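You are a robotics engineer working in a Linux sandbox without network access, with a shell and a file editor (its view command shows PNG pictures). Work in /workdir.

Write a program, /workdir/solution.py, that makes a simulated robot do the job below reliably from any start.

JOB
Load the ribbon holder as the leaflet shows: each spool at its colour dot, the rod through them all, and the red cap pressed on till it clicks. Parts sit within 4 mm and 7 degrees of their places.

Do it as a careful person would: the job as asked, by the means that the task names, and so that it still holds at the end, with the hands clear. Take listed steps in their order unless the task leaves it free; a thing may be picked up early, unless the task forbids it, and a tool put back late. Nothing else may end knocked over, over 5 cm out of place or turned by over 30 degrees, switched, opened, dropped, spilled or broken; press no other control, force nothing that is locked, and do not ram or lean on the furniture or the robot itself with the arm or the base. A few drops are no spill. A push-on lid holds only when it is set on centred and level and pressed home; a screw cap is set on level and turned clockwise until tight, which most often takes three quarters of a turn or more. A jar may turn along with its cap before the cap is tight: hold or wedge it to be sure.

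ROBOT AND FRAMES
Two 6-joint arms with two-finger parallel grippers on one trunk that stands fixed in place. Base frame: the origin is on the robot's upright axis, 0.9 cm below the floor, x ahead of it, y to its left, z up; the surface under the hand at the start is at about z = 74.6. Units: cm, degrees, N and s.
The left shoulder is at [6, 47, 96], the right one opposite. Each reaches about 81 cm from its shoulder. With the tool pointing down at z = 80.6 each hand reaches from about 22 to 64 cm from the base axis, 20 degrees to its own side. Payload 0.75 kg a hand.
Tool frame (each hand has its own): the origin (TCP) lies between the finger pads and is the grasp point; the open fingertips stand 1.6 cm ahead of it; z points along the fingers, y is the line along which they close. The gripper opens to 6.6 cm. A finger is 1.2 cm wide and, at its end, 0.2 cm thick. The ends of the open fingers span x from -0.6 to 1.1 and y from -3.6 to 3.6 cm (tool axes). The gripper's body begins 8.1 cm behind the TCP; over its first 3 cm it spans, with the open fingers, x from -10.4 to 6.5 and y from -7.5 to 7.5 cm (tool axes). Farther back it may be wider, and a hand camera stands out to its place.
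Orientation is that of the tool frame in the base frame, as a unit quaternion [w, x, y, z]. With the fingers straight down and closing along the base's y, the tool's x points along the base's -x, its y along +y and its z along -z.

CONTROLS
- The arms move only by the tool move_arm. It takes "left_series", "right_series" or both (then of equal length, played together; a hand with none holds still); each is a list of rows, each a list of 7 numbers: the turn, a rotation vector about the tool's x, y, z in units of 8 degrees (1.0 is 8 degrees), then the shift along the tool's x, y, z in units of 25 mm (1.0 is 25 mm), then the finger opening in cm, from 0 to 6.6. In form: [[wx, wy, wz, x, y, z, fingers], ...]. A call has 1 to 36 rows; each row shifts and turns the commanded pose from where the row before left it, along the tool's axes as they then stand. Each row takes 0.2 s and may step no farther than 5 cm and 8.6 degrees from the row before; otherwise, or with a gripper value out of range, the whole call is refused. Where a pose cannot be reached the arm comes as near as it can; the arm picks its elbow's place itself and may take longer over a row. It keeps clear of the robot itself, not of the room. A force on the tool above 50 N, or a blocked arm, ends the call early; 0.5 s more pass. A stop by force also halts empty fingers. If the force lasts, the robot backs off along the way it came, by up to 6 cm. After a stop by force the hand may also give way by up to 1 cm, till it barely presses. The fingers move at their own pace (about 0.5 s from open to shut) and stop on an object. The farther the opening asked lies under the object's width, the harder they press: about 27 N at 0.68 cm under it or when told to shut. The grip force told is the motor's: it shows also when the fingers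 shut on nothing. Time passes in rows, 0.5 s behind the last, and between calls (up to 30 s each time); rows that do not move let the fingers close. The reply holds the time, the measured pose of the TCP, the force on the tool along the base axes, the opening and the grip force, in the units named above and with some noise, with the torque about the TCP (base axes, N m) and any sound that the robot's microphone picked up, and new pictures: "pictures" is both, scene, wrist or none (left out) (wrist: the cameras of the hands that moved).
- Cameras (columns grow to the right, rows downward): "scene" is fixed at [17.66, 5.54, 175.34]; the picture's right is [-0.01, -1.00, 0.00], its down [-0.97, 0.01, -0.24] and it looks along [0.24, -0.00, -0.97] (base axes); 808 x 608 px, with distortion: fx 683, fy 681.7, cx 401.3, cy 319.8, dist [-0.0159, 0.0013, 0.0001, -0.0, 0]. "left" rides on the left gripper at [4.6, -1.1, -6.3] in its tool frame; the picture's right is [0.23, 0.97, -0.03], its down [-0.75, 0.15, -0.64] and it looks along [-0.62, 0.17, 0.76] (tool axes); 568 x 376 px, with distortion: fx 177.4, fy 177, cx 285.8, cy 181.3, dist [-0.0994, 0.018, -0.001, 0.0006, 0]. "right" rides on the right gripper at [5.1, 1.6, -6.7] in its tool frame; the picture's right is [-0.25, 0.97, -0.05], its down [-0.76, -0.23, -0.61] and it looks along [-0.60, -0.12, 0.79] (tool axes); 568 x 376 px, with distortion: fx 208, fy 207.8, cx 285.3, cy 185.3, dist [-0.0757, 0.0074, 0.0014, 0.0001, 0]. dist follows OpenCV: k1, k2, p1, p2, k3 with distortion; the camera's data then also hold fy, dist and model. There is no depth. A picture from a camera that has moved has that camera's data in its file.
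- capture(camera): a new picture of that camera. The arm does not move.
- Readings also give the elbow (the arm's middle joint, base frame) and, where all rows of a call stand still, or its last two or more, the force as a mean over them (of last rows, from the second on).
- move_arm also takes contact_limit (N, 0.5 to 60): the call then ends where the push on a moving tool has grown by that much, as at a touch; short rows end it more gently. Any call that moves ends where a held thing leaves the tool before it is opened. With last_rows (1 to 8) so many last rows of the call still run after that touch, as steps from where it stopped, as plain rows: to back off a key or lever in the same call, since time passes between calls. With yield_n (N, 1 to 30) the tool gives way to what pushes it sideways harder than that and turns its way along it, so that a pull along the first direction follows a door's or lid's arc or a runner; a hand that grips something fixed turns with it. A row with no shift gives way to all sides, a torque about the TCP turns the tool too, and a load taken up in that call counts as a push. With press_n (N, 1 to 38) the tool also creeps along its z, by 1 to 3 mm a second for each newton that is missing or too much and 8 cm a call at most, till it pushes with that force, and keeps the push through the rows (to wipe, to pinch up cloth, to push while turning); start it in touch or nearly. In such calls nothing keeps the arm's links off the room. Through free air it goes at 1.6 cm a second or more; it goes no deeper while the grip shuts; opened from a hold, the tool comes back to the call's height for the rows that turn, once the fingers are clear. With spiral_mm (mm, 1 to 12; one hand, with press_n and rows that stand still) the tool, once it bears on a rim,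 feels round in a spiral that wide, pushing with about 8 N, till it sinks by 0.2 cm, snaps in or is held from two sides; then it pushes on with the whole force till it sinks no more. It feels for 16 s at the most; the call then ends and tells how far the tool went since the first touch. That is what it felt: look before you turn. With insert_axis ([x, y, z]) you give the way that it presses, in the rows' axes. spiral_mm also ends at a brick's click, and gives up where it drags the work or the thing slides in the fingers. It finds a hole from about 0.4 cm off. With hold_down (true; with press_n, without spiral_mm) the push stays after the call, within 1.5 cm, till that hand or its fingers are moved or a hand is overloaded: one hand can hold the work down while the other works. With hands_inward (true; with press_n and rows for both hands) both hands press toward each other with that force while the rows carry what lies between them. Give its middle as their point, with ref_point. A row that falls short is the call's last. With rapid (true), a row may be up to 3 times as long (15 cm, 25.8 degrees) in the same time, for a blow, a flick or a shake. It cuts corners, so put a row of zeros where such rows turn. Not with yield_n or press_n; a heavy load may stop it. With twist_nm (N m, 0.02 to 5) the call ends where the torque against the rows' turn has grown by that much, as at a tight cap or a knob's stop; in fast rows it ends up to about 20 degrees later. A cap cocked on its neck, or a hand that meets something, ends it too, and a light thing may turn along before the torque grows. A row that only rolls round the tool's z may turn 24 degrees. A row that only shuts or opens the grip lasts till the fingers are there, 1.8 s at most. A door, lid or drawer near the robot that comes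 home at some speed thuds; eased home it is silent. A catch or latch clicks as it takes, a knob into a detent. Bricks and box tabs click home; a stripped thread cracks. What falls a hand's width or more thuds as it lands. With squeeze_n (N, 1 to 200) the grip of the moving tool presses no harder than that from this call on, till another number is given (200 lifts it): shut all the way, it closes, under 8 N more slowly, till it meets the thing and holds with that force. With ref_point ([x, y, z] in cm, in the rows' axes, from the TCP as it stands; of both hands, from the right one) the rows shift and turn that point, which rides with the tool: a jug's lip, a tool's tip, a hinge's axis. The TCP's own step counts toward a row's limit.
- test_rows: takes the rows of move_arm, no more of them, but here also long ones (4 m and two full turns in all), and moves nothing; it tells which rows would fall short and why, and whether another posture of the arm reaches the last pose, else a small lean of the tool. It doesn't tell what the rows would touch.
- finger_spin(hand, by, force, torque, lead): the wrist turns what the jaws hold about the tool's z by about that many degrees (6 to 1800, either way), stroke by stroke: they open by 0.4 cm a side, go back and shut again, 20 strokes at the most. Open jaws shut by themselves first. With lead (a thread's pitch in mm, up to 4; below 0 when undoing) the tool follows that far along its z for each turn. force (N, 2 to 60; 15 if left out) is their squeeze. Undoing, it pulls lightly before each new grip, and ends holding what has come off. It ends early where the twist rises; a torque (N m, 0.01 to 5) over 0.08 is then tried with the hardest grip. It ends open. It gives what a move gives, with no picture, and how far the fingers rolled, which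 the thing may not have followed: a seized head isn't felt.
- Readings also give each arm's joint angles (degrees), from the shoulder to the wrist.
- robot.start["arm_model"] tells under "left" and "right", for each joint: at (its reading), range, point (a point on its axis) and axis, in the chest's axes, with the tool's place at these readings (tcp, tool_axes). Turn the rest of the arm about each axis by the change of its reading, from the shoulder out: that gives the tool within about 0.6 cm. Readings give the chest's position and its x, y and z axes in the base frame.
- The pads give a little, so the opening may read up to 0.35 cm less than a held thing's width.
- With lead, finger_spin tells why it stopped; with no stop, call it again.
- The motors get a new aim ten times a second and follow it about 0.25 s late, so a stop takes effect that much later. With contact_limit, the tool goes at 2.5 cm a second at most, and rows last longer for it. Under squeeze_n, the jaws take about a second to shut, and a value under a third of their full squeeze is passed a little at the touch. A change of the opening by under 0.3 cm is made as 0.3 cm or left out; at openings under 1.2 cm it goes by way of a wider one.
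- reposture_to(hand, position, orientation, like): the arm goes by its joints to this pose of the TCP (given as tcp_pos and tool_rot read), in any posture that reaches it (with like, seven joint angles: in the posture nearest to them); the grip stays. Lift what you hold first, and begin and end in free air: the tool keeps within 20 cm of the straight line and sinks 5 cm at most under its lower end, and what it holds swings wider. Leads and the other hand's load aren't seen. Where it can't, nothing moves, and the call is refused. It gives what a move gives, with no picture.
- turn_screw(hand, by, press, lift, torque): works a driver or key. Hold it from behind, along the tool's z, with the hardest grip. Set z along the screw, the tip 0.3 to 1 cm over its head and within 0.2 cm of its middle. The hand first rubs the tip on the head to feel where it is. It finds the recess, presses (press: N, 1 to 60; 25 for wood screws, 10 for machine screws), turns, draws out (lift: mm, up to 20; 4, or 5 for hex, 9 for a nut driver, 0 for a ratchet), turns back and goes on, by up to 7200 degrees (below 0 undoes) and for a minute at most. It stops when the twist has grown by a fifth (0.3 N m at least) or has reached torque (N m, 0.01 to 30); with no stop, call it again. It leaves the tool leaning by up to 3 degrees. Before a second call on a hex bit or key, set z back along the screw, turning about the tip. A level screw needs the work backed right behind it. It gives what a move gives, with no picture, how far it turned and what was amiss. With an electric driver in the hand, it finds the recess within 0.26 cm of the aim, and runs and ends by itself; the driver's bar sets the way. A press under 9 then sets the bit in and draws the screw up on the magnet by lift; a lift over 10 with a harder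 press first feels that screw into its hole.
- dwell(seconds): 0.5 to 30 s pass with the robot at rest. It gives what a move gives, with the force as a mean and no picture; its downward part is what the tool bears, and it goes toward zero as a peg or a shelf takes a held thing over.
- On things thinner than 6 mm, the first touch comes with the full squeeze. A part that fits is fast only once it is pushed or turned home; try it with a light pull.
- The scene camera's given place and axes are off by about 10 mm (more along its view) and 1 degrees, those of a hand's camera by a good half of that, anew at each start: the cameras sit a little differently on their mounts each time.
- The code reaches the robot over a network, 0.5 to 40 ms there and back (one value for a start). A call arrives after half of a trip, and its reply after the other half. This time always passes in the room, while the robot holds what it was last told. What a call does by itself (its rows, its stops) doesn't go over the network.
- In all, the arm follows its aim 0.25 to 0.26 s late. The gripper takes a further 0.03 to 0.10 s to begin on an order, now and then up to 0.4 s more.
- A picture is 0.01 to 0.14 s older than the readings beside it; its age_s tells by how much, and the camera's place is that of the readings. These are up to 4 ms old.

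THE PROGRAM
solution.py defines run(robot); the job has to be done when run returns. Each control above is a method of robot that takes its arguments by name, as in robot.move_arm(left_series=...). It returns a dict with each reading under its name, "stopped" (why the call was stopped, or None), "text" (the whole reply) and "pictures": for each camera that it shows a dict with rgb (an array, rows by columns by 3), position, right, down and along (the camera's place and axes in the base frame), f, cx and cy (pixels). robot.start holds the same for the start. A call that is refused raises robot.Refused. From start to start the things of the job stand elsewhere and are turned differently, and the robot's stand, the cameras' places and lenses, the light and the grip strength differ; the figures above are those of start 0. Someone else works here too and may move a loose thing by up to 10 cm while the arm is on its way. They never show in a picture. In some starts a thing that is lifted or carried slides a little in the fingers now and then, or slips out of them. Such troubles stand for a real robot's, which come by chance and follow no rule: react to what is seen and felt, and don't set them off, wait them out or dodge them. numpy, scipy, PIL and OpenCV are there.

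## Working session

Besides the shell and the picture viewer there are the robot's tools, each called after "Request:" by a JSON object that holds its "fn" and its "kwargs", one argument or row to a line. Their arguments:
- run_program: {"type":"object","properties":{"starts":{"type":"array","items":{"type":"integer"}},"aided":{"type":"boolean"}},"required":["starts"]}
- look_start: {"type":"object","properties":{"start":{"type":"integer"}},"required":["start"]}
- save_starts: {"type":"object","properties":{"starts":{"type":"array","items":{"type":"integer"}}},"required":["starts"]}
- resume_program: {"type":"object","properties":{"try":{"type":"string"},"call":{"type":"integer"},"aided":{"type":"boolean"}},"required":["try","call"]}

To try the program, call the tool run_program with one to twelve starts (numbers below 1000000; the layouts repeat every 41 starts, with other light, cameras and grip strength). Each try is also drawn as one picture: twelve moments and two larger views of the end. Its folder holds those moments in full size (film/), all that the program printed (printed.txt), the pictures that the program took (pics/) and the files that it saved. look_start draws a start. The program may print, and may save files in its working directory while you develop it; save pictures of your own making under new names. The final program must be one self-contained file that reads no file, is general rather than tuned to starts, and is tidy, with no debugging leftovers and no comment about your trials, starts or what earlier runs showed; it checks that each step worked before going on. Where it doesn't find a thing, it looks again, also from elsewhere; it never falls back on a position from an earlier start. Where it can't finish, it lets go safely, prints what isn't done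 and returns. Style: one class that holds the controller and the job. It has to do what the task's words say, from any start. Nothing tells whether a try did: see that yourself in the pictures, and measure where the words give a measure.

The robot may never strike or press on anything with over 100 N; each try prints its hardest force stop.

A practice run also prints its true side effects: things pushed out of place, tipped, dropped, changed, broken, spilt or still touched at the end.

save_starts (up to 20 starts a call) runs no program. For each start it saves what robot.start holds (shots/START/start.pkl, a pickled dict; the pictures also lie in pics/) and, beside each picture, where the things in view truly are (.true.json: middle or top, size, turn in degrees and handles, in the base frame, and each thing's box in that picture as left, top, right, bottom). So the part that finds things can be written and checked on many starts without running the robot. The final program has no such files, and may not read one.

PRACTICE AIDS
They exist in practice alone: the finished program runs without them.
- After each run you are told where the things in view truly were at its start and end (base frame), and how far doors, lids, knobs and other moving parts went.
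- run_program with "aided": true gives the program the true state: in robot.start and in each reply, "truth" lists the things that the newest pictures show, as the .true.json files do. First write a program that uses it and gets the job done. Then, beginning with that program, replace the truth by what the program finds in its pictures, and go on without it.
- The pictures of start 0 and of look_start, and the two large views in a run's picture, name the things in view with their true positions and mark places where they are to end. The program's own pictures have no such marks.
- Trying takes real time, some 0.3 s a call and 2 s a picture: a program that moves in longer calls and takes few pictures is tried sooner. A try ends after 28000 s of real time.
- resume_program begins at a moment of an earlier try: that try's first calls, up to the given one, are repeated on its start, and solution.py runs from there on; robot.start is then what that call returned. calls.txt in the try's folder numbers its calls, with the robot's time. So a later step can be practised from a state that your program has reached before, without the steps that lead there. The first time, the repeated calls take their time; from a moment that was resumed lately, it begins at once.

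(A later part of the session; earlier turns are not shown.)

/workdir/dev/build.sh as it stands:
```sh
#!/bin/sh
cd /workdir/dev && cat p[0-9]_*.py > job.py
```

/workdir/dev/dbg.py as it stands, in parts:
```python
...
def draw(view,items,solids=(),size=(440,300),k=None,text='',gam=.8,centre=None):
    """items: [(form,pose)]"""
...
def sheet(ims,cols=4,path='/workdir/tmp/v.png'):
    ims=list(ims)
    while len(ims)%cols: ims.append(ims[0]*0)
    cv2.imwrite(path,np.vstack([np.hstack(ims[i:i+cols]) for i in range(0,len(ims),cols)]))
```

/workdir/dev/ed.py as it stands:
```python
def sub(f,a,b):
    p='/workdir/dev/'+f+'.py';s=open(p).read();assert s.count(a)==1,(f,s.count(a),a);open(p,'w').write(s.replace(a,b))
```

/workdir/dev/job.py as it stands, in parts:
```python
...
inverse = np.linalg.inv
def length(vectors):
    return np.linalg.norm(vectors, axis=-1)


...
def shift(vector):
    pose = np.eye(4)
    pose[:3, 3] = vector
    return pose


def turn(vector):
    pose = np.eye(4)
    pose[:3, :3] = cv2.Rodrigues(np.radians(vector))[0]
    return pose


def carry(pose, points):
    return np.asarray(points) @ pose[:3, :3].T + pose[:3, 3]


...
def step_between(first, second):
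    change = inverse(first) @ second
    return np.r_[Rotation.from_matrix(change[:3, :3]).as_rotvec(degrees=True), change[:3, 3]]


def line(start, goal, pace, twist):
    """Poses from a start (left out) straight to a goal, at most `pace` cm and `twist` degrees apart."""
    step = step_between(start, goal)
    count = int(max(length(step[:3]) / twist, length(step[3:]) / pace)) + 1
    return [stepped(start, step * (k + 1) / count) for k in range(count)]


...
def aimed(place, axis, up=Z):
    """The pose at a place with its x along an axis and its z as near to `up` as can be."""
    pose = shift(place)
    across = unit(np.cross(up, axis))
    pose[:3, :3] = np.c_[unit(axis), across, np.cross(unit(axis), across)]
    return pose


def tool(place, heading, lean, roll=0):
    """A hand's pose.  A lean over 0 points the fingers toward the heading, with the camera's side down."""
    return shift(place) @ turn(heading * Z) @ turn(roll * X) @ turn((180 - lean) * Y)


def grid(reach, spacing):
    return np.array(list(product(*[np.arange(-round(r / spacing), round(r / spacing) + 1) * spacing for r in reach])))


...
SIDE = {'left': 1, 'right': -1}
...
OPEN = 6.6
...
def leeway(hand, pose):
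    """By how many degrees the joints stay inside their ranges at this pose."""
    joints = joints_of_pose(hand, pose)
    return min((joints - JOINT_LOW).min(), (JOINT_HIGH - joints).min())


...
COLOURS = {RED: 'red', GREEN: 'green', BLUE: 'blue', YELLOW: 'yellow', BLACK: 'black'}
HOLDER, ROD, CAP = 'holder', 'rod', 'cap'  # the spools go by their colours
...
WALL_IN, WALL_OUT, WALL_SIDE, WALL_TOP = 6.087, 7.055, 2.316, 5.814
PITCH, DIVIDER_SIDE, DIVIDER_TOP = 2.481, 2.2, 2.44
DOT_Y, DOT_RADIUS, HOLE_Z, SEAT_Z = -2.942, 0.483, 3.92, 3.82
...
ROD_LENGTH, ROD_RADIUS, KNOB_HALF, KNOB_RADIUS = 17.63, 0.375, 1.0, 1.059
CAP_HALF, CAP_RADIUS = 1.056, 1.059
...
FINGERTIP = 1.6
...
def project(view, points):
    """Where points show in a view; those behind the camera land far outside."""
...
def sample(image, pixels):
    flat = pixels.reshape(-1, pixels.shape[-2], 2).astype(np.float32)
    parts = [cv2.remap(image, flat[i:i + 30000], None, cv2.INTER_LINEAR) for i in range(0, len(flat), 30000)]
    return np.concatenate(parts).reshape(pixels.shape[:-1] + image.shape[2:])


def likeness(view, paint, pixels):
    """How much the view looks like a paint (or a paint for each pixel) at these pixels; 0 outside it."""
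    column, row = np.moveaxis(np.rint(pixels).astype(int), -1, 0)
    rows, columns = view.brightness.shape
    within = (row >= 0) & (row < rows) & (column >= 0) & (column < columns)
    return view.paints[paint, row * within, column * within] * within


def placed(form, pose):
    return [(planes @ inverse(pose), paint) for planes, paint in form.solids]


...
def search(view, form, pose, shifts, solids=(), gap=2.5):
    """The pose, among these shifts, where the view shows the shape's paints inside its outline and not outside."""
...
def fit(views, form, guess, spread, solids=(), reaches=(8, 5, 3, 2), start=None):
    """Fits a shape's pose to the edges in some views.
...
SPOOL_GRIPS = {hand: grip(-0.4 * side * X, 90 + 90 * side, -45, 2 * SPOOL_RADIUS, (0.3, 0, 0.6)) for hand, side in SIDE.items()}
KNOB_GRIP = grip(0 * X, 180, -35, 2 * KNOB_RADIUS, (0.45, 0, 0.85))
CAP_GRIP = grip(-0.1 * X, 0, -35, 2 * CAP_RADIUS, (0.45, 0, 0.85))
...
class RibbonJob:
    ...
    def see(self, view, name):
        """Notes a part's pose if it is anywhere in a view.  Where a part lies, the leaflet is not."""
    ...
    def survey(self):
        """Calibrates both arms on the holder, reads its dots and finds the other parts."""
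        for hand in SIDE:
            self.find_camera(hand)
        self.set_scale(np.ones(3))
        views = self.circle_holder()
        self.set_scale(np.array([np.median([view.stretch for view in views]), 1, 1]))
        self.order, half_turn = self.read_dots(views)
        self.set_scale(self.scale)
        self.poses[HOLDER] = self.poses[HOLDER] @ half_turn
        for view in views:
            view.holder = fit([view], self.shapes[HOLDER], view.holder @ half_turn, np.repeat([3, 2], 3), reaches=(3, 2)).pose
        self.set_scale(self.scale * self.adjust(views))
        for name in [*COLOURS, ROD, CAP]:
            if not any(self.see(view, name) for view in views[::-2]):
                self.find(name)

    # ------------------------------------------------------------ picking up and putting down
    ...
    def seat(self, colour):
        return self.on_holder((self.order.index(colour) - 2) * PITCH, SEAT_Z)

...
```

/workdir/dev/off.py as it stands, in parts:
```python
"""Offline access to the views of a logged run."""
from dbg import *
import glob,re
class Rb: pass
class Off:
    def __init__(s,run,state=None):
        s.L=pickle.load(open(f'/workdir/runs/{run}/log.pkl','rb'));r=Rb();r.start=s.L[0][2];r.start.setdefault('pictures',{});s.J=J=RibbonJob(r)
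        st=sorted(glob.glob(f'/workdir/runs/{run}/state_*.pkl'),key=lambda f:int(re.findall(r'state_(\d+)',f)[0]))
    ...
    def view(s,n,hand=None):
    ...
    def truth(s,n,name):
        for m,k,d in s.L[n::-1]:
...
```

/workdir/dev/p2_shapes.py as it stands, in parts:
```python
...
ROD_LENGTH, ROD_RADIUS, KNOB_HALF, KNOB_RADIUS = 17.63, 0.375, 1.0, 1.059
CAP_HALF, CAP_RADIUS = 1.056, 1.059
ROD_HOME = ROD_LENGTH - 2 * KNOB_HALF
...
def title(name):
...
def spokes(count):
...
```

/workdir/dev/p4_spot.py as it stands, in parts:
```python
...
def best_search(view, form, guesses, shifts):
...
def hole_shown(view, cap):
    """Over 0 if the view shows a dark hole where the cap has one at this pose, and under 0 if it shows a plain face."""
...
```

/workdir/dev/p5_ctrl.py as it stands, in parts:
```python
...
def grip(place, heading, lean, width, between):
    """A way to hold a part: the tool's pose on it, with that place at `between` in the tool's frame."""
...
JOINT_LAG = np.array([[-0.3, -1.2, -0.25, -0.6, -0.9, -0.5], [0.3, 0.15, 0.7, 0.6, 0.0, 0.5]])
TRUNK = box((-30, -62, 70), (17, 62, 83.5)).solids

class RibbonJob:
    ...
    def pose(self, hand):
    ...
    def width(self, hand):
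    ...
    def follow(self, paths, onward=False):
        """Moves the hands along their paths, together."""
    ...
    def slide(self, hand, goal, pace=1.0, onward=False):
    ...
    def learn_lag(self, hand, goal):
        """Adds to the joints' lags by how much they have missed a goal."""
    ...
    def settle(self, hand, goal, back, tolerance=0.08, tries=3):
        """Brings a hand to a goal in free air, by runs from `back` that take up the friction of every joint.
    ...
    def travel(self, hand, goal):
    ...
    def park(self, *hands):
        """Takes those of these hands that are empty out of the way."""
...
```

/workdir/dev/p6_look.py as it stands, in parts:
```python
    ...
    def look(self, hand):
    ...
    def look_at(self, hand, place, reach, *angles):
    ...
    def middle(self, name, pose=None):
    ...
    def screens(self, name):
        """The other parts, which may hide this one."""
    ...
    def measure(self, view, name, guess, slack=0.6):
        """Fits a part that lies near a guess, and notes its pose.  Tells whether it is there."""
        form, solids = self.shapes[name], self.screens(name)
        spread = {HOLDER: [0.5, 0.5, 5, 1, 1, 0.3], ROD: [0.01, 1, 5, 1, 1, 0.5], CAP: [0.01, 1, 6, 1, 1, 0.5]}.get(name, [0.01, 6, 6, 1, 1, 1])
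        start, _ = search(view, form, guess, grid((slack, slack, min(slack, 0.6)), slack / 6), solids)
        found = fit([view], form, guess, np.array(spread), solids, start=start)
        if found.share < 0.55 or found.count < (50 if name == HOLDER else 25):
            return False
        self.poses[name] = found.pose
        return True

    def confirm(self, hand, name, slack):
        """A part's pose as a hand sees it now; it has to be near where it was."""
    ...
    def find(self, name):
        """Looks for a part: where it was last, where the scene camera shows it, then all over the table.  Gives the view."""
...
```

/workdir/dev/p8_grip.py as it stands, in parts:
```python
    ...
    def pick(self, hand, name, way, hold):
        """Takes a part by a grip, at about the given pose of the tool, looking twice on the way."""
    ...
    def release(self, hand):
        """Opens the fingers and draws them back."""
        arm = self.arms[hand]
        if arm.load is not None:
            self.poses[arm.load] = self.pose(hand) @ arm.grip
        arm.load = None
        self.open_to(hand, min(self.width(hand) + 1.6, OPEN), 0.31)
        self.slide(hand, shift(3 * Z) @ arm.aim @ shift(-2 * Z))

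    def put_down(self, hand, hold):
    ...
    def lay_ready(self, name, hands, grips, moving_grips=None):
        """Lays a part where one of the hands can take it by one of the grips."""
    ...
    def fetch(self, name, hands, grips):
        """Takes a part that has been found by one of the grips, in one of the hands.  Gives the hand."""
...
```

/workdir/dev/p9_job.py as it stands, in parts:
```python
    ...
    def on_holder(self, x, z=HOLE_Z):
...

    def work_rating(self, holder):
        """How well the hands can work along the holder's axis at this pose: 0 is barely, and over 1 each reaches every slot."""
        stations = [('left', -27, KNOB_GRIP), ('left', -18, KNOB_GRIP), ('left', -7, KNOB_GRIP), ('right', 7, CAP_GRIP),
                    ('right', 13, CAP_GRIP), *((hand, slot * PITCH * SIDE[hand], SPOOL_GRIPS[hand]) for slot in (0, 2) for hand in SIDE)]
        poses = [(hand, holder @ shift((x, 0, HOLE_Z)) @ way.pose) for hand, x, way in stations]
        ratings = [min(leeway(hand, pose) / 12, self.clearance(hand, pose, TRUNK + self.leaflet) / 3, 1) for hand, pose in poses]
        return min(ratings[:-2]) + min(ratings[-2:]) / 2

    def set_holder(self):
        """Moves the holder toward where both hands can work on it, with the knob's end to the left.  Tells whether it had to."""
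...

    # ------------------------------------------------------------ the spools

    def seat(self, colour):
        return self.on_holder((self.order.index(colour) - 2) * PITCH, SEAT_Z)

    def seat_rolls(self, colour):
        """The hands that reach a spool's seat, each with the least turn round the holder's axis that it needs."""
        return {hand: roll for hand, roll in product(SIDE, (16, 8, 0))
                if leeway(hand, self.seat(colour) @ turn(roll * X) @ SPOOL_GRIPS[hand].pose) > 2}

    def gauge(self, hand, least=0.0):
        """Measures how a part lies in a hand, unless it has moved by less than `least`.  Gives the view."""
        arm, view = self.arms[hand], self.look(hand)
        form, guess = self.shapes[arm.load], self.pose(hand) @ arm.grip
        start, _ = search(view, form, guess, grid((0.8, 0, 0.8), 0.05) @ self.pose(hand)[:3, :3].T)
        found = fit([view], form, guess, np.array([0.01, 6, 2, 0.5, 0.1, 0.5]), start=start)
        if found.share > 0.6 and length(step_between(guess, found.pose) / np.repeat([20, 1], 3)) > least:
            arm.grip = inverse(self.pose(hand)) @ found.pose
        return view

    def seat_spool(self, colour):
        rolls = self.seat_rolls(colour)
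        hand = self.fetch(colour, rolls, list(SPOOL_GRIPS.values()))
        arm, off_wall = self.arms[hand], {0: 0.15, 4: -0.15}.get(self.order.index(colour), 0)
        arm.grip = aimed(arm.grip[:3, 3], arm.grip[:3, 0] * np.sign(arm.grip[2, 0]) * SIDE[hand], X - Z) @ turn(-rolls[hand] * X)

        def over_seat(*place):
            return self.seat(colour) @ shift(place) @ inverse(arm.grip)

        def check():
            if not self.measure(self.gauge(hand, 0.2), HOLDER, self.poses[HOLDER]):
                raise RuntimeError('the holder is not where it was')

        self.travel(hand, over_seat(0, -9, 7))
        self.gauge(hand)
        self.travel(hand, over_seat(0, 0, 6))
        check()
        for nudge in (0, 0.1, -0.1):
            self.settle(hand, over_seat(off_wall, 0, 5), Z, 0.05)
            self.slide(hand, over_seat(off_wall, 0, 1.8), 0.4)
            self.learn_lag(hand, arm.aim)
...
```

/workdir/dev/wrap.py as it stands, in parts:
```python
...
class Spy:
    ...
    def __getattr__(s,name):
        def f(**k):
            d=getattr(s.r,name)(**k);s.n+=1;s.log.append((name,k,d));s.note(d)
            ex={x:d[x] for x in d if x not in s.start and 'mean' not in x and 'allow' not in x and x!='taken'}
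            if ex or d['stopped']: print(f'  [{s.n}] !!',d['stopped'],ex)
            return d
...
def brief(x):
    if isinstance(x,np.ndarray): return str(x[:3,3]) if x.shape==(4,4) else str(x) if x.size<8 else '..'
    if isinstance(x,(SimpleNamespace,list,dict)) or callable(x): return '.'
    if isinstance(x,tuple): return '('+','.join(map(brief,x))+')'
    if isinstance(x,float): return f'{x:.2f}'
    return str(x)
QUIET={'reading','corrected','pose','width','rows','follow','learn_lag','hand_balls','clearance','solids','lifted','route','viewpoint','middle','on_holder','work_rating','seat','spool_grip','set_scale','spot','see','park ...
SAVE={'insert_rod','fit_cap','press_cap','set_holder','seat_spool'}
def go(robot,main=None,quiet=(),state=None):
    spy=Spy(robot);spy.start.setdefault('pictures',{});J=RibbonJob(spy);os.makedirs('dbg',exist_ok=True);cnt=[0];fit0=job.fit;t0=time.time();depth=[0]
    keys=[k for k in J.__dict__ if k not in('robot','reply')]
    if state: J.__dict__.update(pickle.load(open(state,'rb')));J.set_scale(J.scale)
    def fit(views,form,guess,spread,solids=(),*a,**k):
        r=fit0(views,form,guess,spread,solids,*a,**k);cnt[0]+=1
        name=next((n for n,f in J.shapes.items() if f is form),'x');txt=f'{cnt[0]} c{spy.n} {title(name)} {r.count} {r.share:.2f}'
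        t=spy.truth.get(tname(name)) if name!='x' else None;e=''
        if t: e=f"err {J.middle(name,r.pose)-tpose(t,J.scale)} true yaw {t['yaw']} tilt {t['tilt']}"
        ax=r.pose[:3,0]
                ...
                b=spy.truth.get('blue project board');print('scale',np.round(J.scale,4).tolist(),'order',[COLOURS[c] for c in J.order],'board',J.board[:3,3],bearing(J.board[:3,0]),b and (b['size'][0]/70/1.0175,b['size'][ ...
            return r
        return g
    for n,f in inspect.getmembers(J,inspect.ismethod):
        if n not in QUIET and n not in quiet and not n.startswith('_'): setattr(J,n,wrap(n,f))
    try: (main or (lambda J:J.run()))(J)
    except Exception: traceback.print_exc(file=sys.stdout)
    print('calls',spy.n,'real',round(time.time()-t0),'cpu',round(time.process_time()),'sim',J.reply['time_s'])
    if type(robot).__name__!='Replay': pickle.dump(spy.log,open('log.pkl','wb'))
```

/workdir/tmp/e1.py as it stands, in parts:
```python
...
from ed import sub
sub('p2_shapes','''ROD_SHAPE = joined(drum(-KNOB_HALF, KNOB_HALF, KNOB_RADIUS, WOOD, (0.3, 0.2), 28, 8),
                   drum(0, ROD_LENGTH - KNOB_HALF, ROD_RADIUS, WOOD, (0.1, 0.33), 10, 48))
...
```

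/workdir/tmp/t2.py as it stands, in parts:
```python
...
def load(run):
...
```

```bash
cd /workdir && sh dev/build.sh && cat > tmp/seated.py <<'EOF'
import sys;sys.path.insert(0,'/workdir/dev')
from off import *
ims=[]
for run in('007_start13','007_start14','007_start19','007_start27','007_start7'):
    O=Off(run);J=O.J
    ns=sorted(int(re.findall(r'state_(\d+)',f)[0]) for f in glob.glob(f'/workdir/runs/{run}/state_*.pkl'))[-3:]
    for n in ns:
        v=O.view(n);H=O.truth(n,'ribbon holder');ins=[]
        for c in COLOURS:
            t=O.truth(n,COLOURS[c]+' ribbon spool');h=t['centre'][2]-H['foot_top_z'][0]
            if h>3: J.poses[c]=J.seat(c);ins.append((c,h))
            else: J.poses.pop(c,None)
        J.measure(v,HOLDER,J.poses[HOLDER],1.5)
        for c,h in ins: J.poses[c]=J.seat(c)
        for c,h in ins:
            sc=J.screens(c);f=fit([v],J.shapes[c],J.seat(c),np.array([.01,2,2,.3,.3,1]),sc,(4,3,2))
            s=[search(v,J.shapes[c],shift(u*Z)@J.seat(c),grid((.2,.3,0),.1),sc,g)[1] for g in(2.5,1.2) for u in(0,1.2)]
            print(run,n,f'{COLOURS[c]:7s} h {h:.1f} n {f.count} {f.share:.2f}',step_between(J.seat(c),f.pose)[1:],np.array(s))
        if n==ns[-1] or n==ns[0] and len(ims)<4: ims.append(draw(v,[(J.shapes[c],J.seat(c)) for c,h in ins],sum((placed(J.shapes[c],J.poses[c]) for c in[HOLDER]),[]),size=(400,520),text=f'{run} {n}'))
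sheet(ims[:8])
EOF
rm -f tmp/v.png; OMP_NUM_THREADS=1 python3 tmp/seated.py 2>&1
```

```text
007_start13 178 red     h 3.8 n 26 0.67 [0.6  0.06 0.16 0.04 0.35] [0.44 0.08 0.36 0.06]
007_start13 178 green   h 3.8 n 11 0.26 [ 0.31  0.26 -0.01  0.04  0.14] [0.32 0.21 0.21 0.14]
007_start13 178 yellow  h 3.9 n 42 0.81 [-0.63  0.18  0.01  0.03  0.17] [0.5  0.48 0.38 0.42]
007_start13 178 black   h 3.9 n 10 0.26 [ 0.38 -0.17  0.26  0.    0.56] [0.46 0.07 0.33 0.03]
007_start13 197 red     h 3.8 n 28 0.72 [0.45 0.1  0.12 0.03 0.3 ] [0.43 0.09 0.34 0.05]
007_start13 197 green   h 3.8 n 11 0.25 [ 0.59 -0.21 -0.02  0.02  0.19] [0.3  0.21 0.21 0.13]
007_start13 197 yellow  h 3.9 n 39 0.75 [-0.9   0.21  0.01  0.05  0.14] [0.45 0.44 0.36 0.36]
007_start13 197 black   h 3.9 n 14 0.27 [ 0.52 -0.23  0.18  0.    0.45] [0.41 0.08 0.32 0.03]
007_start13 221 red     h 3.8 n 28 0.72 [ 0.46 -0.13  0.11  0.04  0.3 ] [0.45 0.1  0.33 0.06]
007_start13 221 green   h 3.8 n 13 0.30 [ 0.82 -0.02  0.01  0.01  0.32] [0.34 0.23 0.24 0.16]
007_start13 221 blue    h 3.8 n 45 0.69 [ 0.55 -0.11  0.06  0.    0.41] [0.28 0.32 0.26 0.2 ]
007_start13 221 yellow  h 3.9 n 38 0.73 [-1.14  0.2   0.03  0.05  0.23] [0.47 0.5  0.36 0.42]
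007_start13 221 black   h 3.8 n 7 0.16 [ 0.79 -0.08  0.17  0.02  0.44] [0.47 0.08 0.33 0.03]
007_start14 261 red     h 4.0 n 42 0.93 [-1.92  0.1  -0.03 -0.02  0.09] [0.4  0.37 0.25 0.25]
007_start14 261 green   h 5.0 n 11 0.19 [0.   0.47 0.1  0.21 0.25] [0.02 0.07 0.02 0.05]
007_start14 261 blue    h 4.1 n 31 0.84 [-0.51  0.37 -0.24 -0.02  0.05] [0.34 0.14 0.21 0.07]
007_start14 261 yellow  h 7.8 n 15 0.45 [-0.15 -0.56  0.02  0.04 -0.25] [0.12 0.17 0.1  0.09]
007_start14 261 black   h 4.1 n 49 0.77 [-0.55 -0.02 -0.02 -0.04  0.3 ] [0.39 0.43 0.29 0.25]
007_start14 291 red     h 4.0 n 26 0.72 [0.65 0.14 0.18 0.02 0.22] [0.41 0.11 0.29 0.06]
007_start14 291 green   h 5.0 n 10 0.28 [ 0.49 -0.16  0.18 -0.04 -0.02] [0.08 0.1  0.09 0.08]
007_start14 291 blue    h 4.1 n 9 0.26 [ 0.   -0.72  0.09  0.01 -0.38] [0.09 0.16 0.03 0.13]
007_start14 291 yellow  h 4.0 n 31 0.82 [-0.03 -0.15  0.1   0.04  0.21] [0.52 0.24 0.37 0.12]
007_start14 291 black   h 4.1 n 21 0.55 [-0.18  0.25 -0.05  0.02  0.35] [0.46 0.11 0.37 0.07]
007_start14 316 red     h 4.0 n 24 0.65 [ 0.52  0.02  0.08 -0.03  0.15] [0.43 0.13 0.32 0.08]
007_start14 316 green   h 5.0 n 8 0.21 [ 0.01 -0.2   0.02 -0.2  -0.47] [0.12 0.13 0.09 0.08]
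007_start14 316 blue    h 4.1 n 0 0.00 [ 0. -0. -0.  0.  0.] [0.1  0.19 0.04 0.17]
007_start14 316 yellow  h 4.0 n 30 0.81 [ 0.61  0.19 -0.01 -0.    0.09] [0.47 0.35 0.31 0.25]
007_start14 316 black   h 4.1 n 24 0.52 [ 0.31  0.1  -0.03 -0.06  0.44] [0.58 0.16 0.41 0.07]
007_start19 192 green   h 3.8 n 26 0.63 [ 0.77 -0.34  0.1   0.02  0.16] [ 0.35 -0.    0.24  0.  ]
007_start19 192 yellow  h 3.8 n 26 0.62 [ 1.02 -0.25  0.01  0.01  0.16] [0.55 0.45 0.45 0.28]
007_start19 192 black   h 3.8 n 22 0.44 [-0.15 -0.05  0.    0.03  0.06] [0.62 0.49 0.45 0.31]
007_start19 218 red     h 3.8 n 25 0.64 [0.95 0.04 0.11 0.01 0.26] [0.26 0.05 0.18 0.03]
007_start19 218 green   h 3.8 n 10 0.21 [0.75 0.06 0.11 0.03 0.2 ] [0.42 0.08 0.33 0.03]
007_start19 218 yellow  h 3.8 n 24 0.55 [ 0.71 -0.21  0.02  0.02  0.16] [0.54 0.46 0.44 0.29]
007_start19 218 black   h 3.8 n 20 0.40 [-0.41 -0.01  0.01  0.06  0.12] [0.52 0.45 0.45 0.39]
007_start19 241 red     h 3.8 n 23 0.59 [ 0.87 -0.22  0.12  0.01  0.24] [0.26 0.04 0.16 0.03]
007_start19 241 green   h 3.8 n 11 0.28 [ 0.83 -0.09  0.14  0.02  0.25] [0.44 0.04 0.34 0.02]
007_start19 241 blue    h 3.8 n 37 0.74 [ 1.37 -0.46 -0.02 -0.07  0.52] [0.25 0.28 0.22 0.23]
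007_start19 241 yellow  h 3.8 n 27 0.63 [ 1.29 -0.18 -0.01  0.    0.15] [0.57 0.5  0.48 0.28]
007_start19 241 black   h 3.8 n 17 0.34 [ 0.16  0.25 -0.03  0.02 -0.  ] [0.52 0.51 0.43 0.39]
007_start27 237 red     h 3.8 n 40 0.82 [-1.78  0.19 -0.04  0.02  0.31] [0.23 0.3  0.15 0.22]
007_start27 237 blue    h 3.8 n 30 0.45 [ 0.19  0.2  -0.03  0.12  0.34] [0.27 0.32 0.25 0.24]
007_start27 237 yellow  h 3.8 n 33 0.69 [-0.46  0.19 -0.    0.03  0.25] [0.62 0.61 0.52 0.45]
007_start27 237 black   h 3.8 n 26 0.63 [-0.51  0.1  -0.04  0.    0.29] [0.38 0.11 0.26 0.04]
007_start27 279 red     h 3.8 n 41 0.87 [-1.75  0.07 -0.05  0.01  0.19] [0.23 0.26 0.14 0.16]
007_start27 279 blue    h 3.8 n 15 0.29 [ 0.84  0.1  -0.    0.04  0.16] [0.32 0.36 0.3  0.26]
007_start27 279 yellow  h 3.8 n 28 0.62 [-0.64  0.26 -0.    0.    0.16] [0.69 0.58 0.64 0.37]
007_start27 279 black   h 3.8 n 31 0.63 [-1.02  0.02 -0.08 -0.02  0.22] [0.36 0.03 0.27 0.02]
007_start27 305 red     h 3.8 n 38 0.73 [-1.6   0.24 -0.03 -0.    0.32] [0.23 0.27 0.14 0.2 ]
007_start27 305 green   h 3.8 n 32 0.70 [-0.73  0.28 -0.09  0.02  0.39] [0.35 0.02 0.26 0.02]
007_start27 305 blue    h 3.8 n 24 0.36 [0.17 0.17 0.01 0.11 0.35] [0.29 0.34 0.25 0.26]
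007_start27 305 yellow  h 3.8 n 26 0.57 [-0.44  0.07 -0.01  0.02  0.17] [0.62 0.58 0.62 0.41]
007_start27 305 black   h 3.8 n 11 0.21 [-0.27 -0.07 -0.08  0.03  0.25] [0.34 0.05 0.22 0.04]
007_start7 160 green   h 3.9 n 40 0.61 [-0.3   0.17  0.1   0.06  0.22] [0.4  0.38 0.28 0.31]
007_start7 160 blue    h 3.9 n 28 0.64 [-0.01 -0.03  0.03  0.07  0.02] [0.53 0.46 0.39 0.3 ]
007_start7 160 black   h 3.9 n 31 0.62 [-0.2   0.43  0.14  0.09  0.31] [0.32 0.09 0.22 0.05]
007_start7 193 red     h 3.9 n 29 0.74 [ 0.57 -0.07  0.1   0.02  0.24] [0.43 0.09 0.33 0.05]
007_start7 193 green   h 3.9 n 40 0.61 [-0.46  0.36  0.1   0.04  0.15] [0.37 0.37 0.27 0.29]
007_start7 193 blue    h 3.9 n 31 0.70 [ 0.19 -0.13  0.02  0.04 -0.01] [0.54 0.46 0.38 0.27]
007_start7 193 black   h 3.9 n 17 0.33 [ 0.64 -0.47  0.25  0.04  0.63] [0.37 0.11 0.27 0.06]
007_start7 216 red     h 3.9 n 24 0.63 [0.85 0.12 0.09 0.03 0.22] [0.41 0.09 0.3  0.05]
007_start7 216 green   h 3.9 n 29 0.58 [-0.35  0.36  0.09  0.01  0.09] [0.44 0.44 0.37 0.35]
007_start7 216 blue    h 3.9 n 26 0.62 [ 0.27 -0.25  0.03  0.04  0.05] [0.59 0.44 0.41 0.25]
007_start7 216 yellow  h 3.9 n 40 0.67 [ 0.74 -0.56 -0.04 -0.03  0.89] [0.23 0.31 0.22 0.31]
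007_start7 216 black   h 3.9 n 8 0.19 [ 0.69 -0.02  0.13  0.07  0.3 ] [0.39 0.08 0.3  0.05]
```

View /workdir/tmp/v.png

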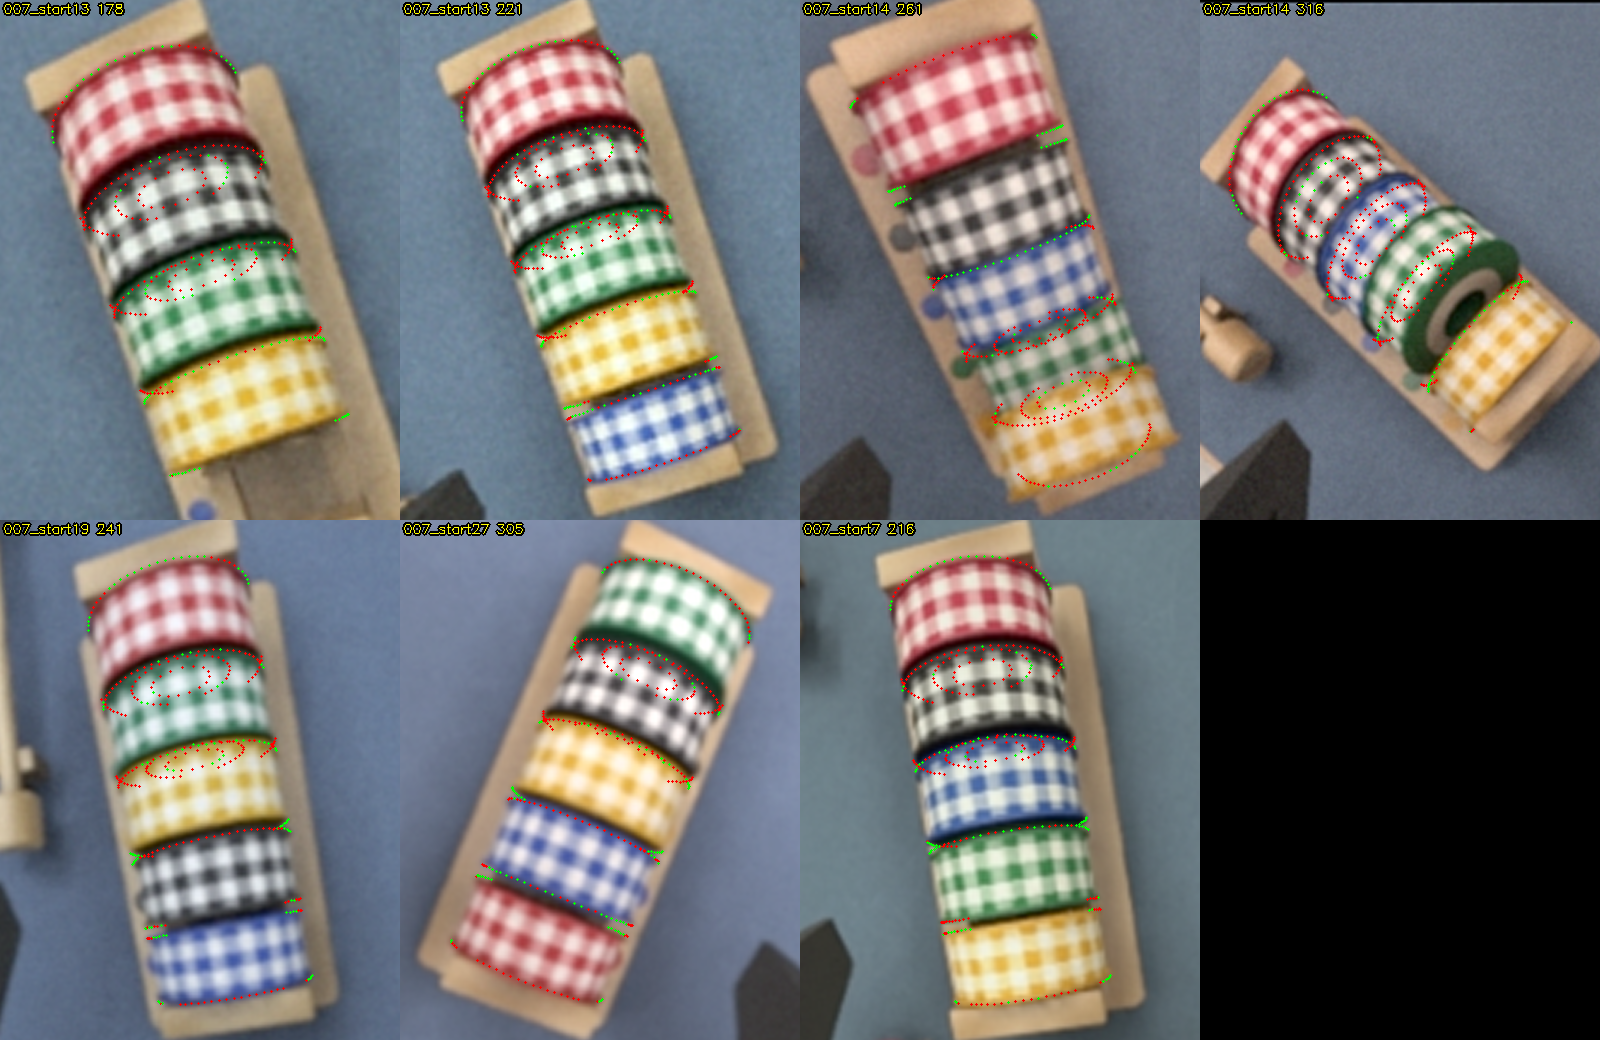

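```bash
cd /workdir && cat > tmp/seated.py <<'EOF'
import sys;sys.path.insert(0,'/workdir/dev')
from off import *
R={}
for run in('007_start13','007_start14','007_start19','007_start27','007_start7'):
    O=Off(run);J=O.J
    ns=sorted(int(re.findall(r'state_(\d+)',f)[0]) for f in glob.glob(f'/workdir/runs/{run}/state_*.pkl'))[1:]
    for n in ns:
        J.poses=pickle.load(open(f'/workdir/runs/{run}/state_{n}.pkl','rb'))['poses']
        v=O.view(n);H=O.truth(n,'ribbon holder');hs={}
        for c in COLOURS:
            t=O.truth(n,COLOURS[c]+' ribbon spool');hs[c]=h=t['centre'][2]-H['foot_top_z'][0]
            if h>3: J.poses[c]=J.seat(c)
        for c,h in hs.items():
            s=search(v,J.shapes[c],J.seat(c),grid((.2,.3,0),.1),J.screens(c))[1]
            band=(SPOOL_RADIUS*spokes(90)[12:33,None]+grid((.6,0,0),.15))*J.scale
            px=project(v,carry(J.seat(c),band));L=np.array([likeness(v,p,px) for p in range(len(HUES))])
            R.setdefault((COLOURS[c],'out' if h<3 else 'in' if h<4.3 else 'perch'),[]).append((s,(L.argmax(0)==c).mean(),sample(v.brightness,px).std()))
for k in sorted(R): a=np.array(R[k]);print(k,len(a),'min',a.min(0),'max',a.max(0))
EOF
OMP_NUM_THREADS=1 python3 tmp/seated.py 2>&1
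```

```text
('black', 'in') 28 min [0.26 0.15 0.26] max [0.62 0.26 0.33]
('black', 'out') 17 min [0.03 0.   0.18] max [0.11 0.01 0.35]
('blue', 'in') 24 min [0.12 0.05 0.18] max [0.6  0.22 0.29]
('blue', 'out') 21 min [0.  0.  0.1] max [0.06 0.02 0.3 ]
('green', 'in') 17 min [0.22 0.42 0.17] max [0.44 0.57 0.23]
('green', 'out') 22 min [-0.02  0.    0.13] max [0.05 0.06 0.28]
('green', 'perch') 6 min [0.03 0.34 0.2 ] max [0.19 0.84 0.61]
('red', 'in') 16 min [0.23 0.42 0.17] max [0.44 0.61 0.23]
('red', 'out') 28 min [0.01 0.   0.13] max [0.08 0.02 0.31]
('red', 'perch') 1 min [0.38 0.79 0.65] max [0.38 0.79 0.65]
('yellow', 'in') 23 min [0.23 0.06 0.11] max [0.7  0.16 0.13]
('yellow', 'out') 21 min [0.01 0.   0.13] max [0.06 0.03 0.46]
('yellow', 'perch') 1 min [0.14 0.21 0.19] max [0.14 0.21 0.19]
```

```bash
cd /workdir && python3 - <<'EOF'
s=open('dev/p9_job.py').read()
head=s[:s.index('    # ------------------------------------------------------------ the spools')]
open('dev/p9_job.py','w').write(head+'''    # ------------------------------------------------------------ the spools

    def seat_rolls(self, colour):
        """The hands that reach a spool's seat, each with the least turn round the holder's axis that it needs."""
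        return {hand: roll for hand, roll in product(SIDE, (16, 8, 0))
                if leeway(hand, self.seat(colour) @ turn(roll * X) @ SPOOL_GRIPS[hand].pose) > 2}

    def gauge(self, hand):
        """Measures how a spool lies in a hand."""
        arm, view = self.arms[hand], self.look(hand)
        form, guess = self.shapes[arm.load], self.pose(hand) @ arm.grip
        start = best_search(view, form, [guess @ turn(tilt * Y) for tilt in range(-12, 13, 3)], grid((0.8, 0, 0.8), 0.08) @ self.pose(hand)[:3, :3].T)
        found = fit([view], form, guess, np.array([0.01, 8, 2, 0.5, 0.1, 0.5]), start=start)
        if found.share > 0.55:
            arm.grip = inverse(self.pose(hand)) @ found.pose

    def lower_spool(self, hand, along, height):
        """Lowers a spool to a height over its seat.  Tells whether it got there."""
        goal = self.at_seat(hand, along, 0, height)
        self.slide(hand, goal, 0.3, onward=True)
        return self.pose(hand)[2, 3] - goal[2, 3] < 0.65

    def try_slot(self, hand):
        """Tries to bring the held spool down into its slot.  Tells whether it is in."""
        colour = self.arms[hand].load
        slot = self.order.index(colour)
        inward = {0: 1, 4: -1}.get(slot, 0)
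        off_wall = inward * (0.15 if self.order[slot + inward] in self.fitted else 0.5)
        self.travel(hand, self.at_seat(hand, off_wall, 0, 6.5))
        self.confirm(hand, HOLDER, 0.6)
        self.settle(hand, self.at_seat(hand, off_wall, 0, 5.8), Z, [0.1, 0.3, 0.3])
        if not self.lower_spool(hand, off_wall, 3.7):
            return False
        for nudge in (0, 0.07, -0.07):
            self.slide(hand, self.at_seat(hand, off_wall / 3, 0, 2.5), 0.5)
            self.confirm(hand, HOLDER, 0.6)
            self.settle(hand, self.at_seat(hand, nudge, 0, 1.7), Z, [0.04, 0.2, 0.25], 5)
            if self.lower_spool(hand, nudge, 0.1):
                return True
        return False

    def seat_spool(self, colour):
        rolls = self.seat_rolls(colour)
        self.find(colour)
        hand = self.fetch(colour, rolls, list(SPOOL_GRIPS.values()))
        arm = self.arms[hand]
        arm.grip = aimed(arm.grip[:3, 3], arm.grip[:3, 0] * np.sign(arm.grip[2, 0]) * SIDE[hand], X - Z) @ turn(-rolls[hand] * X)
        for _ in range(2):
            self.travel(hand, self.at_seat(hand, 0, -9, 7))
            self.gauge(hand)
            if self.try_slot(hand):
                self.fitted.add(colour)
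                self.release(hand)
                return
        raise RuntimeError(f'the {title(colour)} does not go into its slot')

    # ------------------------------------------------------------ the rod and the cap

    def ahead(self, hand):
        """How far along the holder's axis a hand's load is from its seat."""
        return step_between(self.seat(self.arms[hand].load), self.pose(hand) @ self.arms[hand].grip)[3]

    def sight(self, hand, other):
        """Measures with the other hand's camera, from the side and from above, how a hand's load lies to the holder."""
        arm, side, views, holders = self.arms[hand], SIDE[hand], [], []
        for heading, lean in ((45, 30), (-90, -45)):
            view = self.look_at(other, self.on_holder(-side * (WALL_OUT + 1))[:3, 3], 19, side * heading, lean)
            if not view or not self.measure(view, HOLDER, self.poses[HOLDER]):
                raise RuntimeError('the holder is not where it was')
            views.append(view)
            holders.append(self.poses[HOLDER])
        views[0].pose = holders[1] @ inverse(holders[0]) @ views[0].pose
        found = fit(views, self.shapes[arm.load], self.pose(hand) @ arm.grip, np.array([0.01, 5, 2, 0.4, 0.3, 0.3]),
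                    self.screens(arm.load), (16, 12, 8, 5, 3, 2))
        if found.share < 0.55:
            raise RuntimeError(f'the {arm.load} is not seen in the hand')
        arm.grip = inverse(self.pose(hand)) @ aimed(found.pose[:3, 3], found.pose[:3, 0])

    def line_up(self, hand, other, contact):
        """Brings a hand's load in line with the holes, just short of the place along them where it first touches."""
        side = SIDE[hand]
        self.slide(hand, shift(3 * Z) @ self.arms[hand].aim)
        self.travel(hand, self.at_seat(hand, contact - 4.5 * side))
        self.settle(hand, self.at_seat(hand, contact - 3 * side), -side * self.poses[HOLDER][:3, 0], 0.12)
        self.sight(hand, other)
        self.settle(hand, self.at_seat(hand, contact - 0.8 * side), -side * self.poses[HOLDER][:3, 0], [0.2, 0.07, 0.07], 5)

    def push_rod(self):
        """Pushes the rod through the spools while the right hand backs the holder.  Tells whether it is home."""
        backstop = self.on_holder(WALL_OUT + 0.1, 2.7) @ tool(0 * X, 0, -35) @ shift((-0.9, 0, -FINGERTIP))
        self.arms['right'].opening = 3
        self.travel('right', shift(2 * self.poses[HOLDER][:3, 0]) @ backstop)
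        self.slide('right', backstop, 0.4)
        for along in np.arange(1, self.ahead('left'), -1.4)[::-1]:
            self.slide('left', self.at_seat('left', along), 0.35)
            self.learn_lag('left', self.at_seat('left', self.ahead('left')))
            if along - self.ahead('left') > 1.3:
                break
        reached = self.ahead('left')
        self.slide('left', self.at_seat('left', reached - 0.3), onward=True)
        return reached > -1

    def insert_rod(self):
        self.find(ROD)
        self.fetch(ROD, ['left'], [KNOB_GRIP])
        if length(step_between(self.seat(ROD), self.poses[ROD])[3:] / [ROD_HOME - 3, 1, 1]) > 1:
            self.line_up('left', 'right', -ROD_HOME * self.scale[0])
        if not self.push_rod():
            self.slide('left', self.at_seat('left', -ROD_HOME - 3), 0.5)
            self.fitted.clear()
            raise RuntimeError('the rod does not go through the spools')
        self.fitted.add(ROD)
        self.release('left')
        self.release('right')

    def find_cap(self):
        """Finds the cap, and from slanted views which way its hole points."""
        self.find(CAP)
        place = np.r_[self.middle(CAP)[:2], self.board[2, 3] + 1.4]
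        stations = [('left', 90, -58), ('left', -30, 25), ('right', 30, 25), ('right', -90, -58)]
        views = list(filter(None, (self.look_at(hand, place, 16, *angles) for hand, *angles in stations)))
        choices = []
        for slant in CAP_SLANTS:
            found = [search(view, self.shapes[CAP], shift(place) @ slant, grid((1.4, 1.4, 0), 0.1), self.screens(CAP), 1.2) for view in views]
            choices.append((sum(score + hole_shown(view, pose) for view, (pose, score) in zip(views, found)), found))
        found = max(choices, key=lambda choice: choice[0])[1]
        if sum(self.measure(view, CAP, pose) for view, (pose, _) in zip(views, found)) < 2:
            raise RuntimeError('the cap is not seen clearly')

    def press_cap(self):
        """Pushes cap and knob toward each other, harder step by step, until the cap clicks.  Tells whether it has."""
        lags = {hand: arm.lag.copy() for hand, arm in self.arms.items()}
        rest, heard = self.ahead('left'), ''
        lead = 0
        while 'click' not in heard and lead < 6:
            lead += 0.3
            drift = (self.ahead('left') - rest) / 2
            goals = {'left': rest + lead - drift, 'right': self.ahead('right') - lead - 2 * drift}
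            self.follow({hand: line(arm.aim, self.at_seat(hand, goals[hand]), 0.2, 2) for hand, arm in self.arms.items()}, True)
            heard = self.reply['text']
            print('PRESS', round(lead, 1), np.array([self.ahead('left'), self.ahead('right')]), [step_between(self.seat(a.load), self.pose(h) @ a.grip)[[1, 2, 4, 5]] for h, a in self.arms.items()], self.reply['left_wrist_force'], self.reply['right_wrist_force'], [l for l in heard.split('\\n') if 'sound' in l or 'click' in l])
            for hand in SIDE:
                self.learn_lag(hand, self.at_seat(hand, self.ahead(hand)))
        paths = {hand: [self.at_seat(hand, self.ahead(hand) + 0.2 * side)] for hand, side in SIDE.items()}
        for hand, arm in self.arms.items():
            arm.lag = lags[hand]
        self.follow(paths, True)
        return 'click' in heard

    def fit_cap(self):
        self.find_cap()
        if not self.cap_freed and abs(self.poses[CAP][2, 0]) < 0.5:
            self.lay_ready(CAP, ['right'], [CAP_GRIP], END_GRIPS)
        self.cap_freed = True
        self.fetch(CAP, ['right'], [CAP_GRIP])
        self.line_up('right', 'left', CAP_DEPTH)
        self.pick('left', ROD, KNOB_GRIP, self.seat(ROD) @ KNOB_GRIP.pose)
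        self.arms['left'].source = None
        if not self.press_cap():
            self.slide('right', self.at_seat('right', CAP_DEPTH + 2))
            raise RuntimeError('the cap does not click')
        self.fitted.add(CAP)
        self.release('right')
        self.release('left')

    # ------------------------------------------------------------ the whole job

    def in_place(self, view, name):
        seat = self.seat(name)
        if name in COLOURS:
            score = search(view, self.shapes[name], seat, grid((0.2, 0.3, 0), 0.1), self.screens(name))[1]
            return score > (0.13 if name in self.fitted else 0.2)
        return name in self.fitted and self.measure(view, name, seat) and abs(step_between(seat, self.poses[name])[3]) < 0.9

    def missing(self):
        """Looks at the holder.  Gives the parts that are not in their places, in the order in which they go in."""
        view = self.find(HOLDER)
        names = [*(self.order[slot] for slot in (0, 4, 2, 1, 3)), ROD, CAP]
        self.poses.update({name: self.seat(name) for name in self.fitted})
        self.fitted = {name for name in names if self.in_place(view, name)}
        return [name for name in names if name not in self.fitted]

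    def let_go(self):
        """Puts back what the hands still hold, and opens them."""
        for hand, arm in sorted(self.arms.items(), key=lambda item: item[1].source is not None):
            if arm.source is not None and self.width(hand) > arm.opening + 0.4:
                self.put_down(hand, arm.source)
            elif arm.opening < OPEN:
                self.release(hand)

    def step(self):
        """Looks what is left to do, and does the next thing.  Tells whether there was any."""
        self.let_go()
        if not self.order:
            self.survey()
        missing = self.missing()
        if not missing:
            return False
        if not self.fitted and self.set_holder():
            return True
        if missing[0] == ROD:
            self.insert_rod()
        elif missing[0] == CAP:
            self.fit_cap()
        else:
            self.seat_spool(missing[0])
        return True

    def attempt(self, action):
        try:
            return action()
        except (RuntimeError, self.robot.Refused) as trouble:
            print(f'Trouble: {trouble}.')
            return True

    def run(self):
        for _ in range(ROUNDS):
            if not self.attempt(self.step):
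                break
        self.attempt(self.let_go)
        self.attempt(lambda: self.park(*SIDE))
        undone = [title(name) for name in (*COLOURS, ROD, CAP) if name not in self.fitted]
        print('Not fitted: ' + ', '.join(undone) + '.' if undone else 'The holder is loaded.')


def run(robot):
    RibbonJob(robot).run()
''')
import sys;sys.path.insert(0,'dev')
from ed import sub
sub('p9_job','''    def work_rating(''','''    def seat(self, name):
        """Where a part belongs."""
        if name in COLOURS:
            return self.on_holder((self.order.index(name) - 2) * PITCH, SEAT_Z)
        return self.on_holder({ROD: -KNOB_HALF, CAP: ROD_HOME - CAP_DEPTH + CAP_HALF}[name] - WALL_OUT)

    def at_seat(self, hand, along, across=0, up=0):
        """The hand's pose that has its load this far from its seat."""
        return self.seat(self.arms[hand].load) @ shift((along, across, up)) @ inverse(self.arms[hand].grip)

    def work_rating(''')
sub('p2_shapes','CAP_HALF, CAP_RADIUS = 1.056, 1.059','CAP_HALF, CAP_RADIUS, CAP_DEPTH = 1.056, 1.059, 1.4')
sub('p5_ctrl','TRUNK = box','ROUNDS = 13\nTRUNK = box')
sub('p8_grip','        arm.load = None\n','        arm.load = arm.source = None\n')
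sub('p6_look','(50 if name == HOLDER else 25)','(35 if name == HOLDER else 20)')
sub('p7_calib','''            if not any(self.see(view, name) for view in views[::-2]):
                self.find(name)
''','''            if not any(self.see(view, name) for view in views[::-2]):
                self.attempt(lambda: self.find(name))
''')
sub('wrap',"and x!='taken'}","and x not in('taken','stops so far')}")
sub('wrap',"    spy=Spy(robot);","    out=sys.stdout;sys.stdout=open('log.txt','w',buffering=1)\n    spy=Spy(robot);")
sub('wrap',"    if type(robot).__name__","    sys.stdout=out\n    for l in open('log.txt'):\n        if l.startswith(('Trouble','Not fitted','The holder','calls','Traceback')) or 'Error' in l: print(l.rstrip()[:130])\n    if type(robot).__name__")
sub('wrap',"'rough_holder'}","'rough_holder','at_seat','ahead','attempt','step','in_place','let_go'}")
sub('wrap',"    if isinstance(x,(SimpleNamespace,list","    if isinstance(x,list) and all(isinstance(y,(int,str)) for y in x): return str(x)\n    if isinstance(x,(SimpleNamespace,list")
EOF
sh dev/build.sh && cd dev && python3 -c "import wrap" && cat ../solution.py
```

```text
import sys; sys.path.insert(0,'/workdir/dev')
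import wrap
def run(robot):
    wrap.go(robot)
```

```bash
cd /workdir && python3 - <<'EOF'
import sys;sys.path.insert(0,'dev')
from ed import sub
s=open('dev/p9_job.py').read()
a=s.index('    def press_cap');b=s.index('    def fit_cap')
s=s[:a]+'''    def press_cap(self):
        """Pushes the cap on, harder step by step, while the left hand keeps the knob in place.  Tells whether it has clicked."""
        left, right = self.arms.values()
        lags, knob = (left.lag.copy(), right.lag.copy()), self.pose('left')
        for along in np.arange(self.ahead('right'), -6, -0.3):
            self.follow({'left': [left.aim], 'right': line(right.aim, self.at_seat('right', along), 0.16, 2)}, onward=True)
            clicked = 'click' in self.reply['text']
            print('PRESS', round(along, 1), np.array([self.ahead('left'), self.ahead('right')]), *[step_between(self.seat(a.load), self.pose(h) @ a.grip)[[1, 2, 4, 5]] for h, a in self.arms.items()], self.reply['left_wrist_force'], self.reply['right_wrist_force'], [l for l in self.reply['text'].split('\\n') if 'sound' in l or 'click' in l])
            if clicked:
                break
            self.learn_lag('left', knob)
            self.learn_lag('right', self.at_seat('right', self.ahead('right')))
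        left.lag, right.lag = lags
        self.follow({hand: [self.pose(hand)] for hand in SIDE}, onward=True)
        return clicked

'''+s[b:]
a=s.index('    def step(');b=s.index("        self.attempt(self.let_go)")
s=s[:a]+'''    def work(self):
        """Does the job from wherever it stands, looking after each step what is left to do."""
        self.let_go()
        if not self.order:
            self.survey()
        for _ in range(12):
            missing = self.missing()
            if not missing:
                return
            if missing[0] == CAP:
                self.fit_cap()
            elif missing[0] == ROD:
                self.insert_rod()
            elif self.fitted or not self.set_holder():
                self.seat_spool(missing[0])
        raise RuntimeError('the parts do not stay in their places')

    def attempt(self, action):
        """Tells whether an action went without trouble."""
        try:
            action()
        except (RuntimeError, self.robot.Refused) as trouble:
            print(f'Trouble: {trouble}.')
            return False
        return True

    def run(self):
        for _ in range(ATTEMPTS):
            if self.attempt(self.work):
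                break
'''+s[b:]
open('dev/p9_job.py','w').write(s)
sub('p5_ctrl','ROUNDS = 13','ATTEMPTS = 3')
EOF
sh dev/build.sh && cd dev && python3 -c "import wrap"
```

```text
(no output)
```

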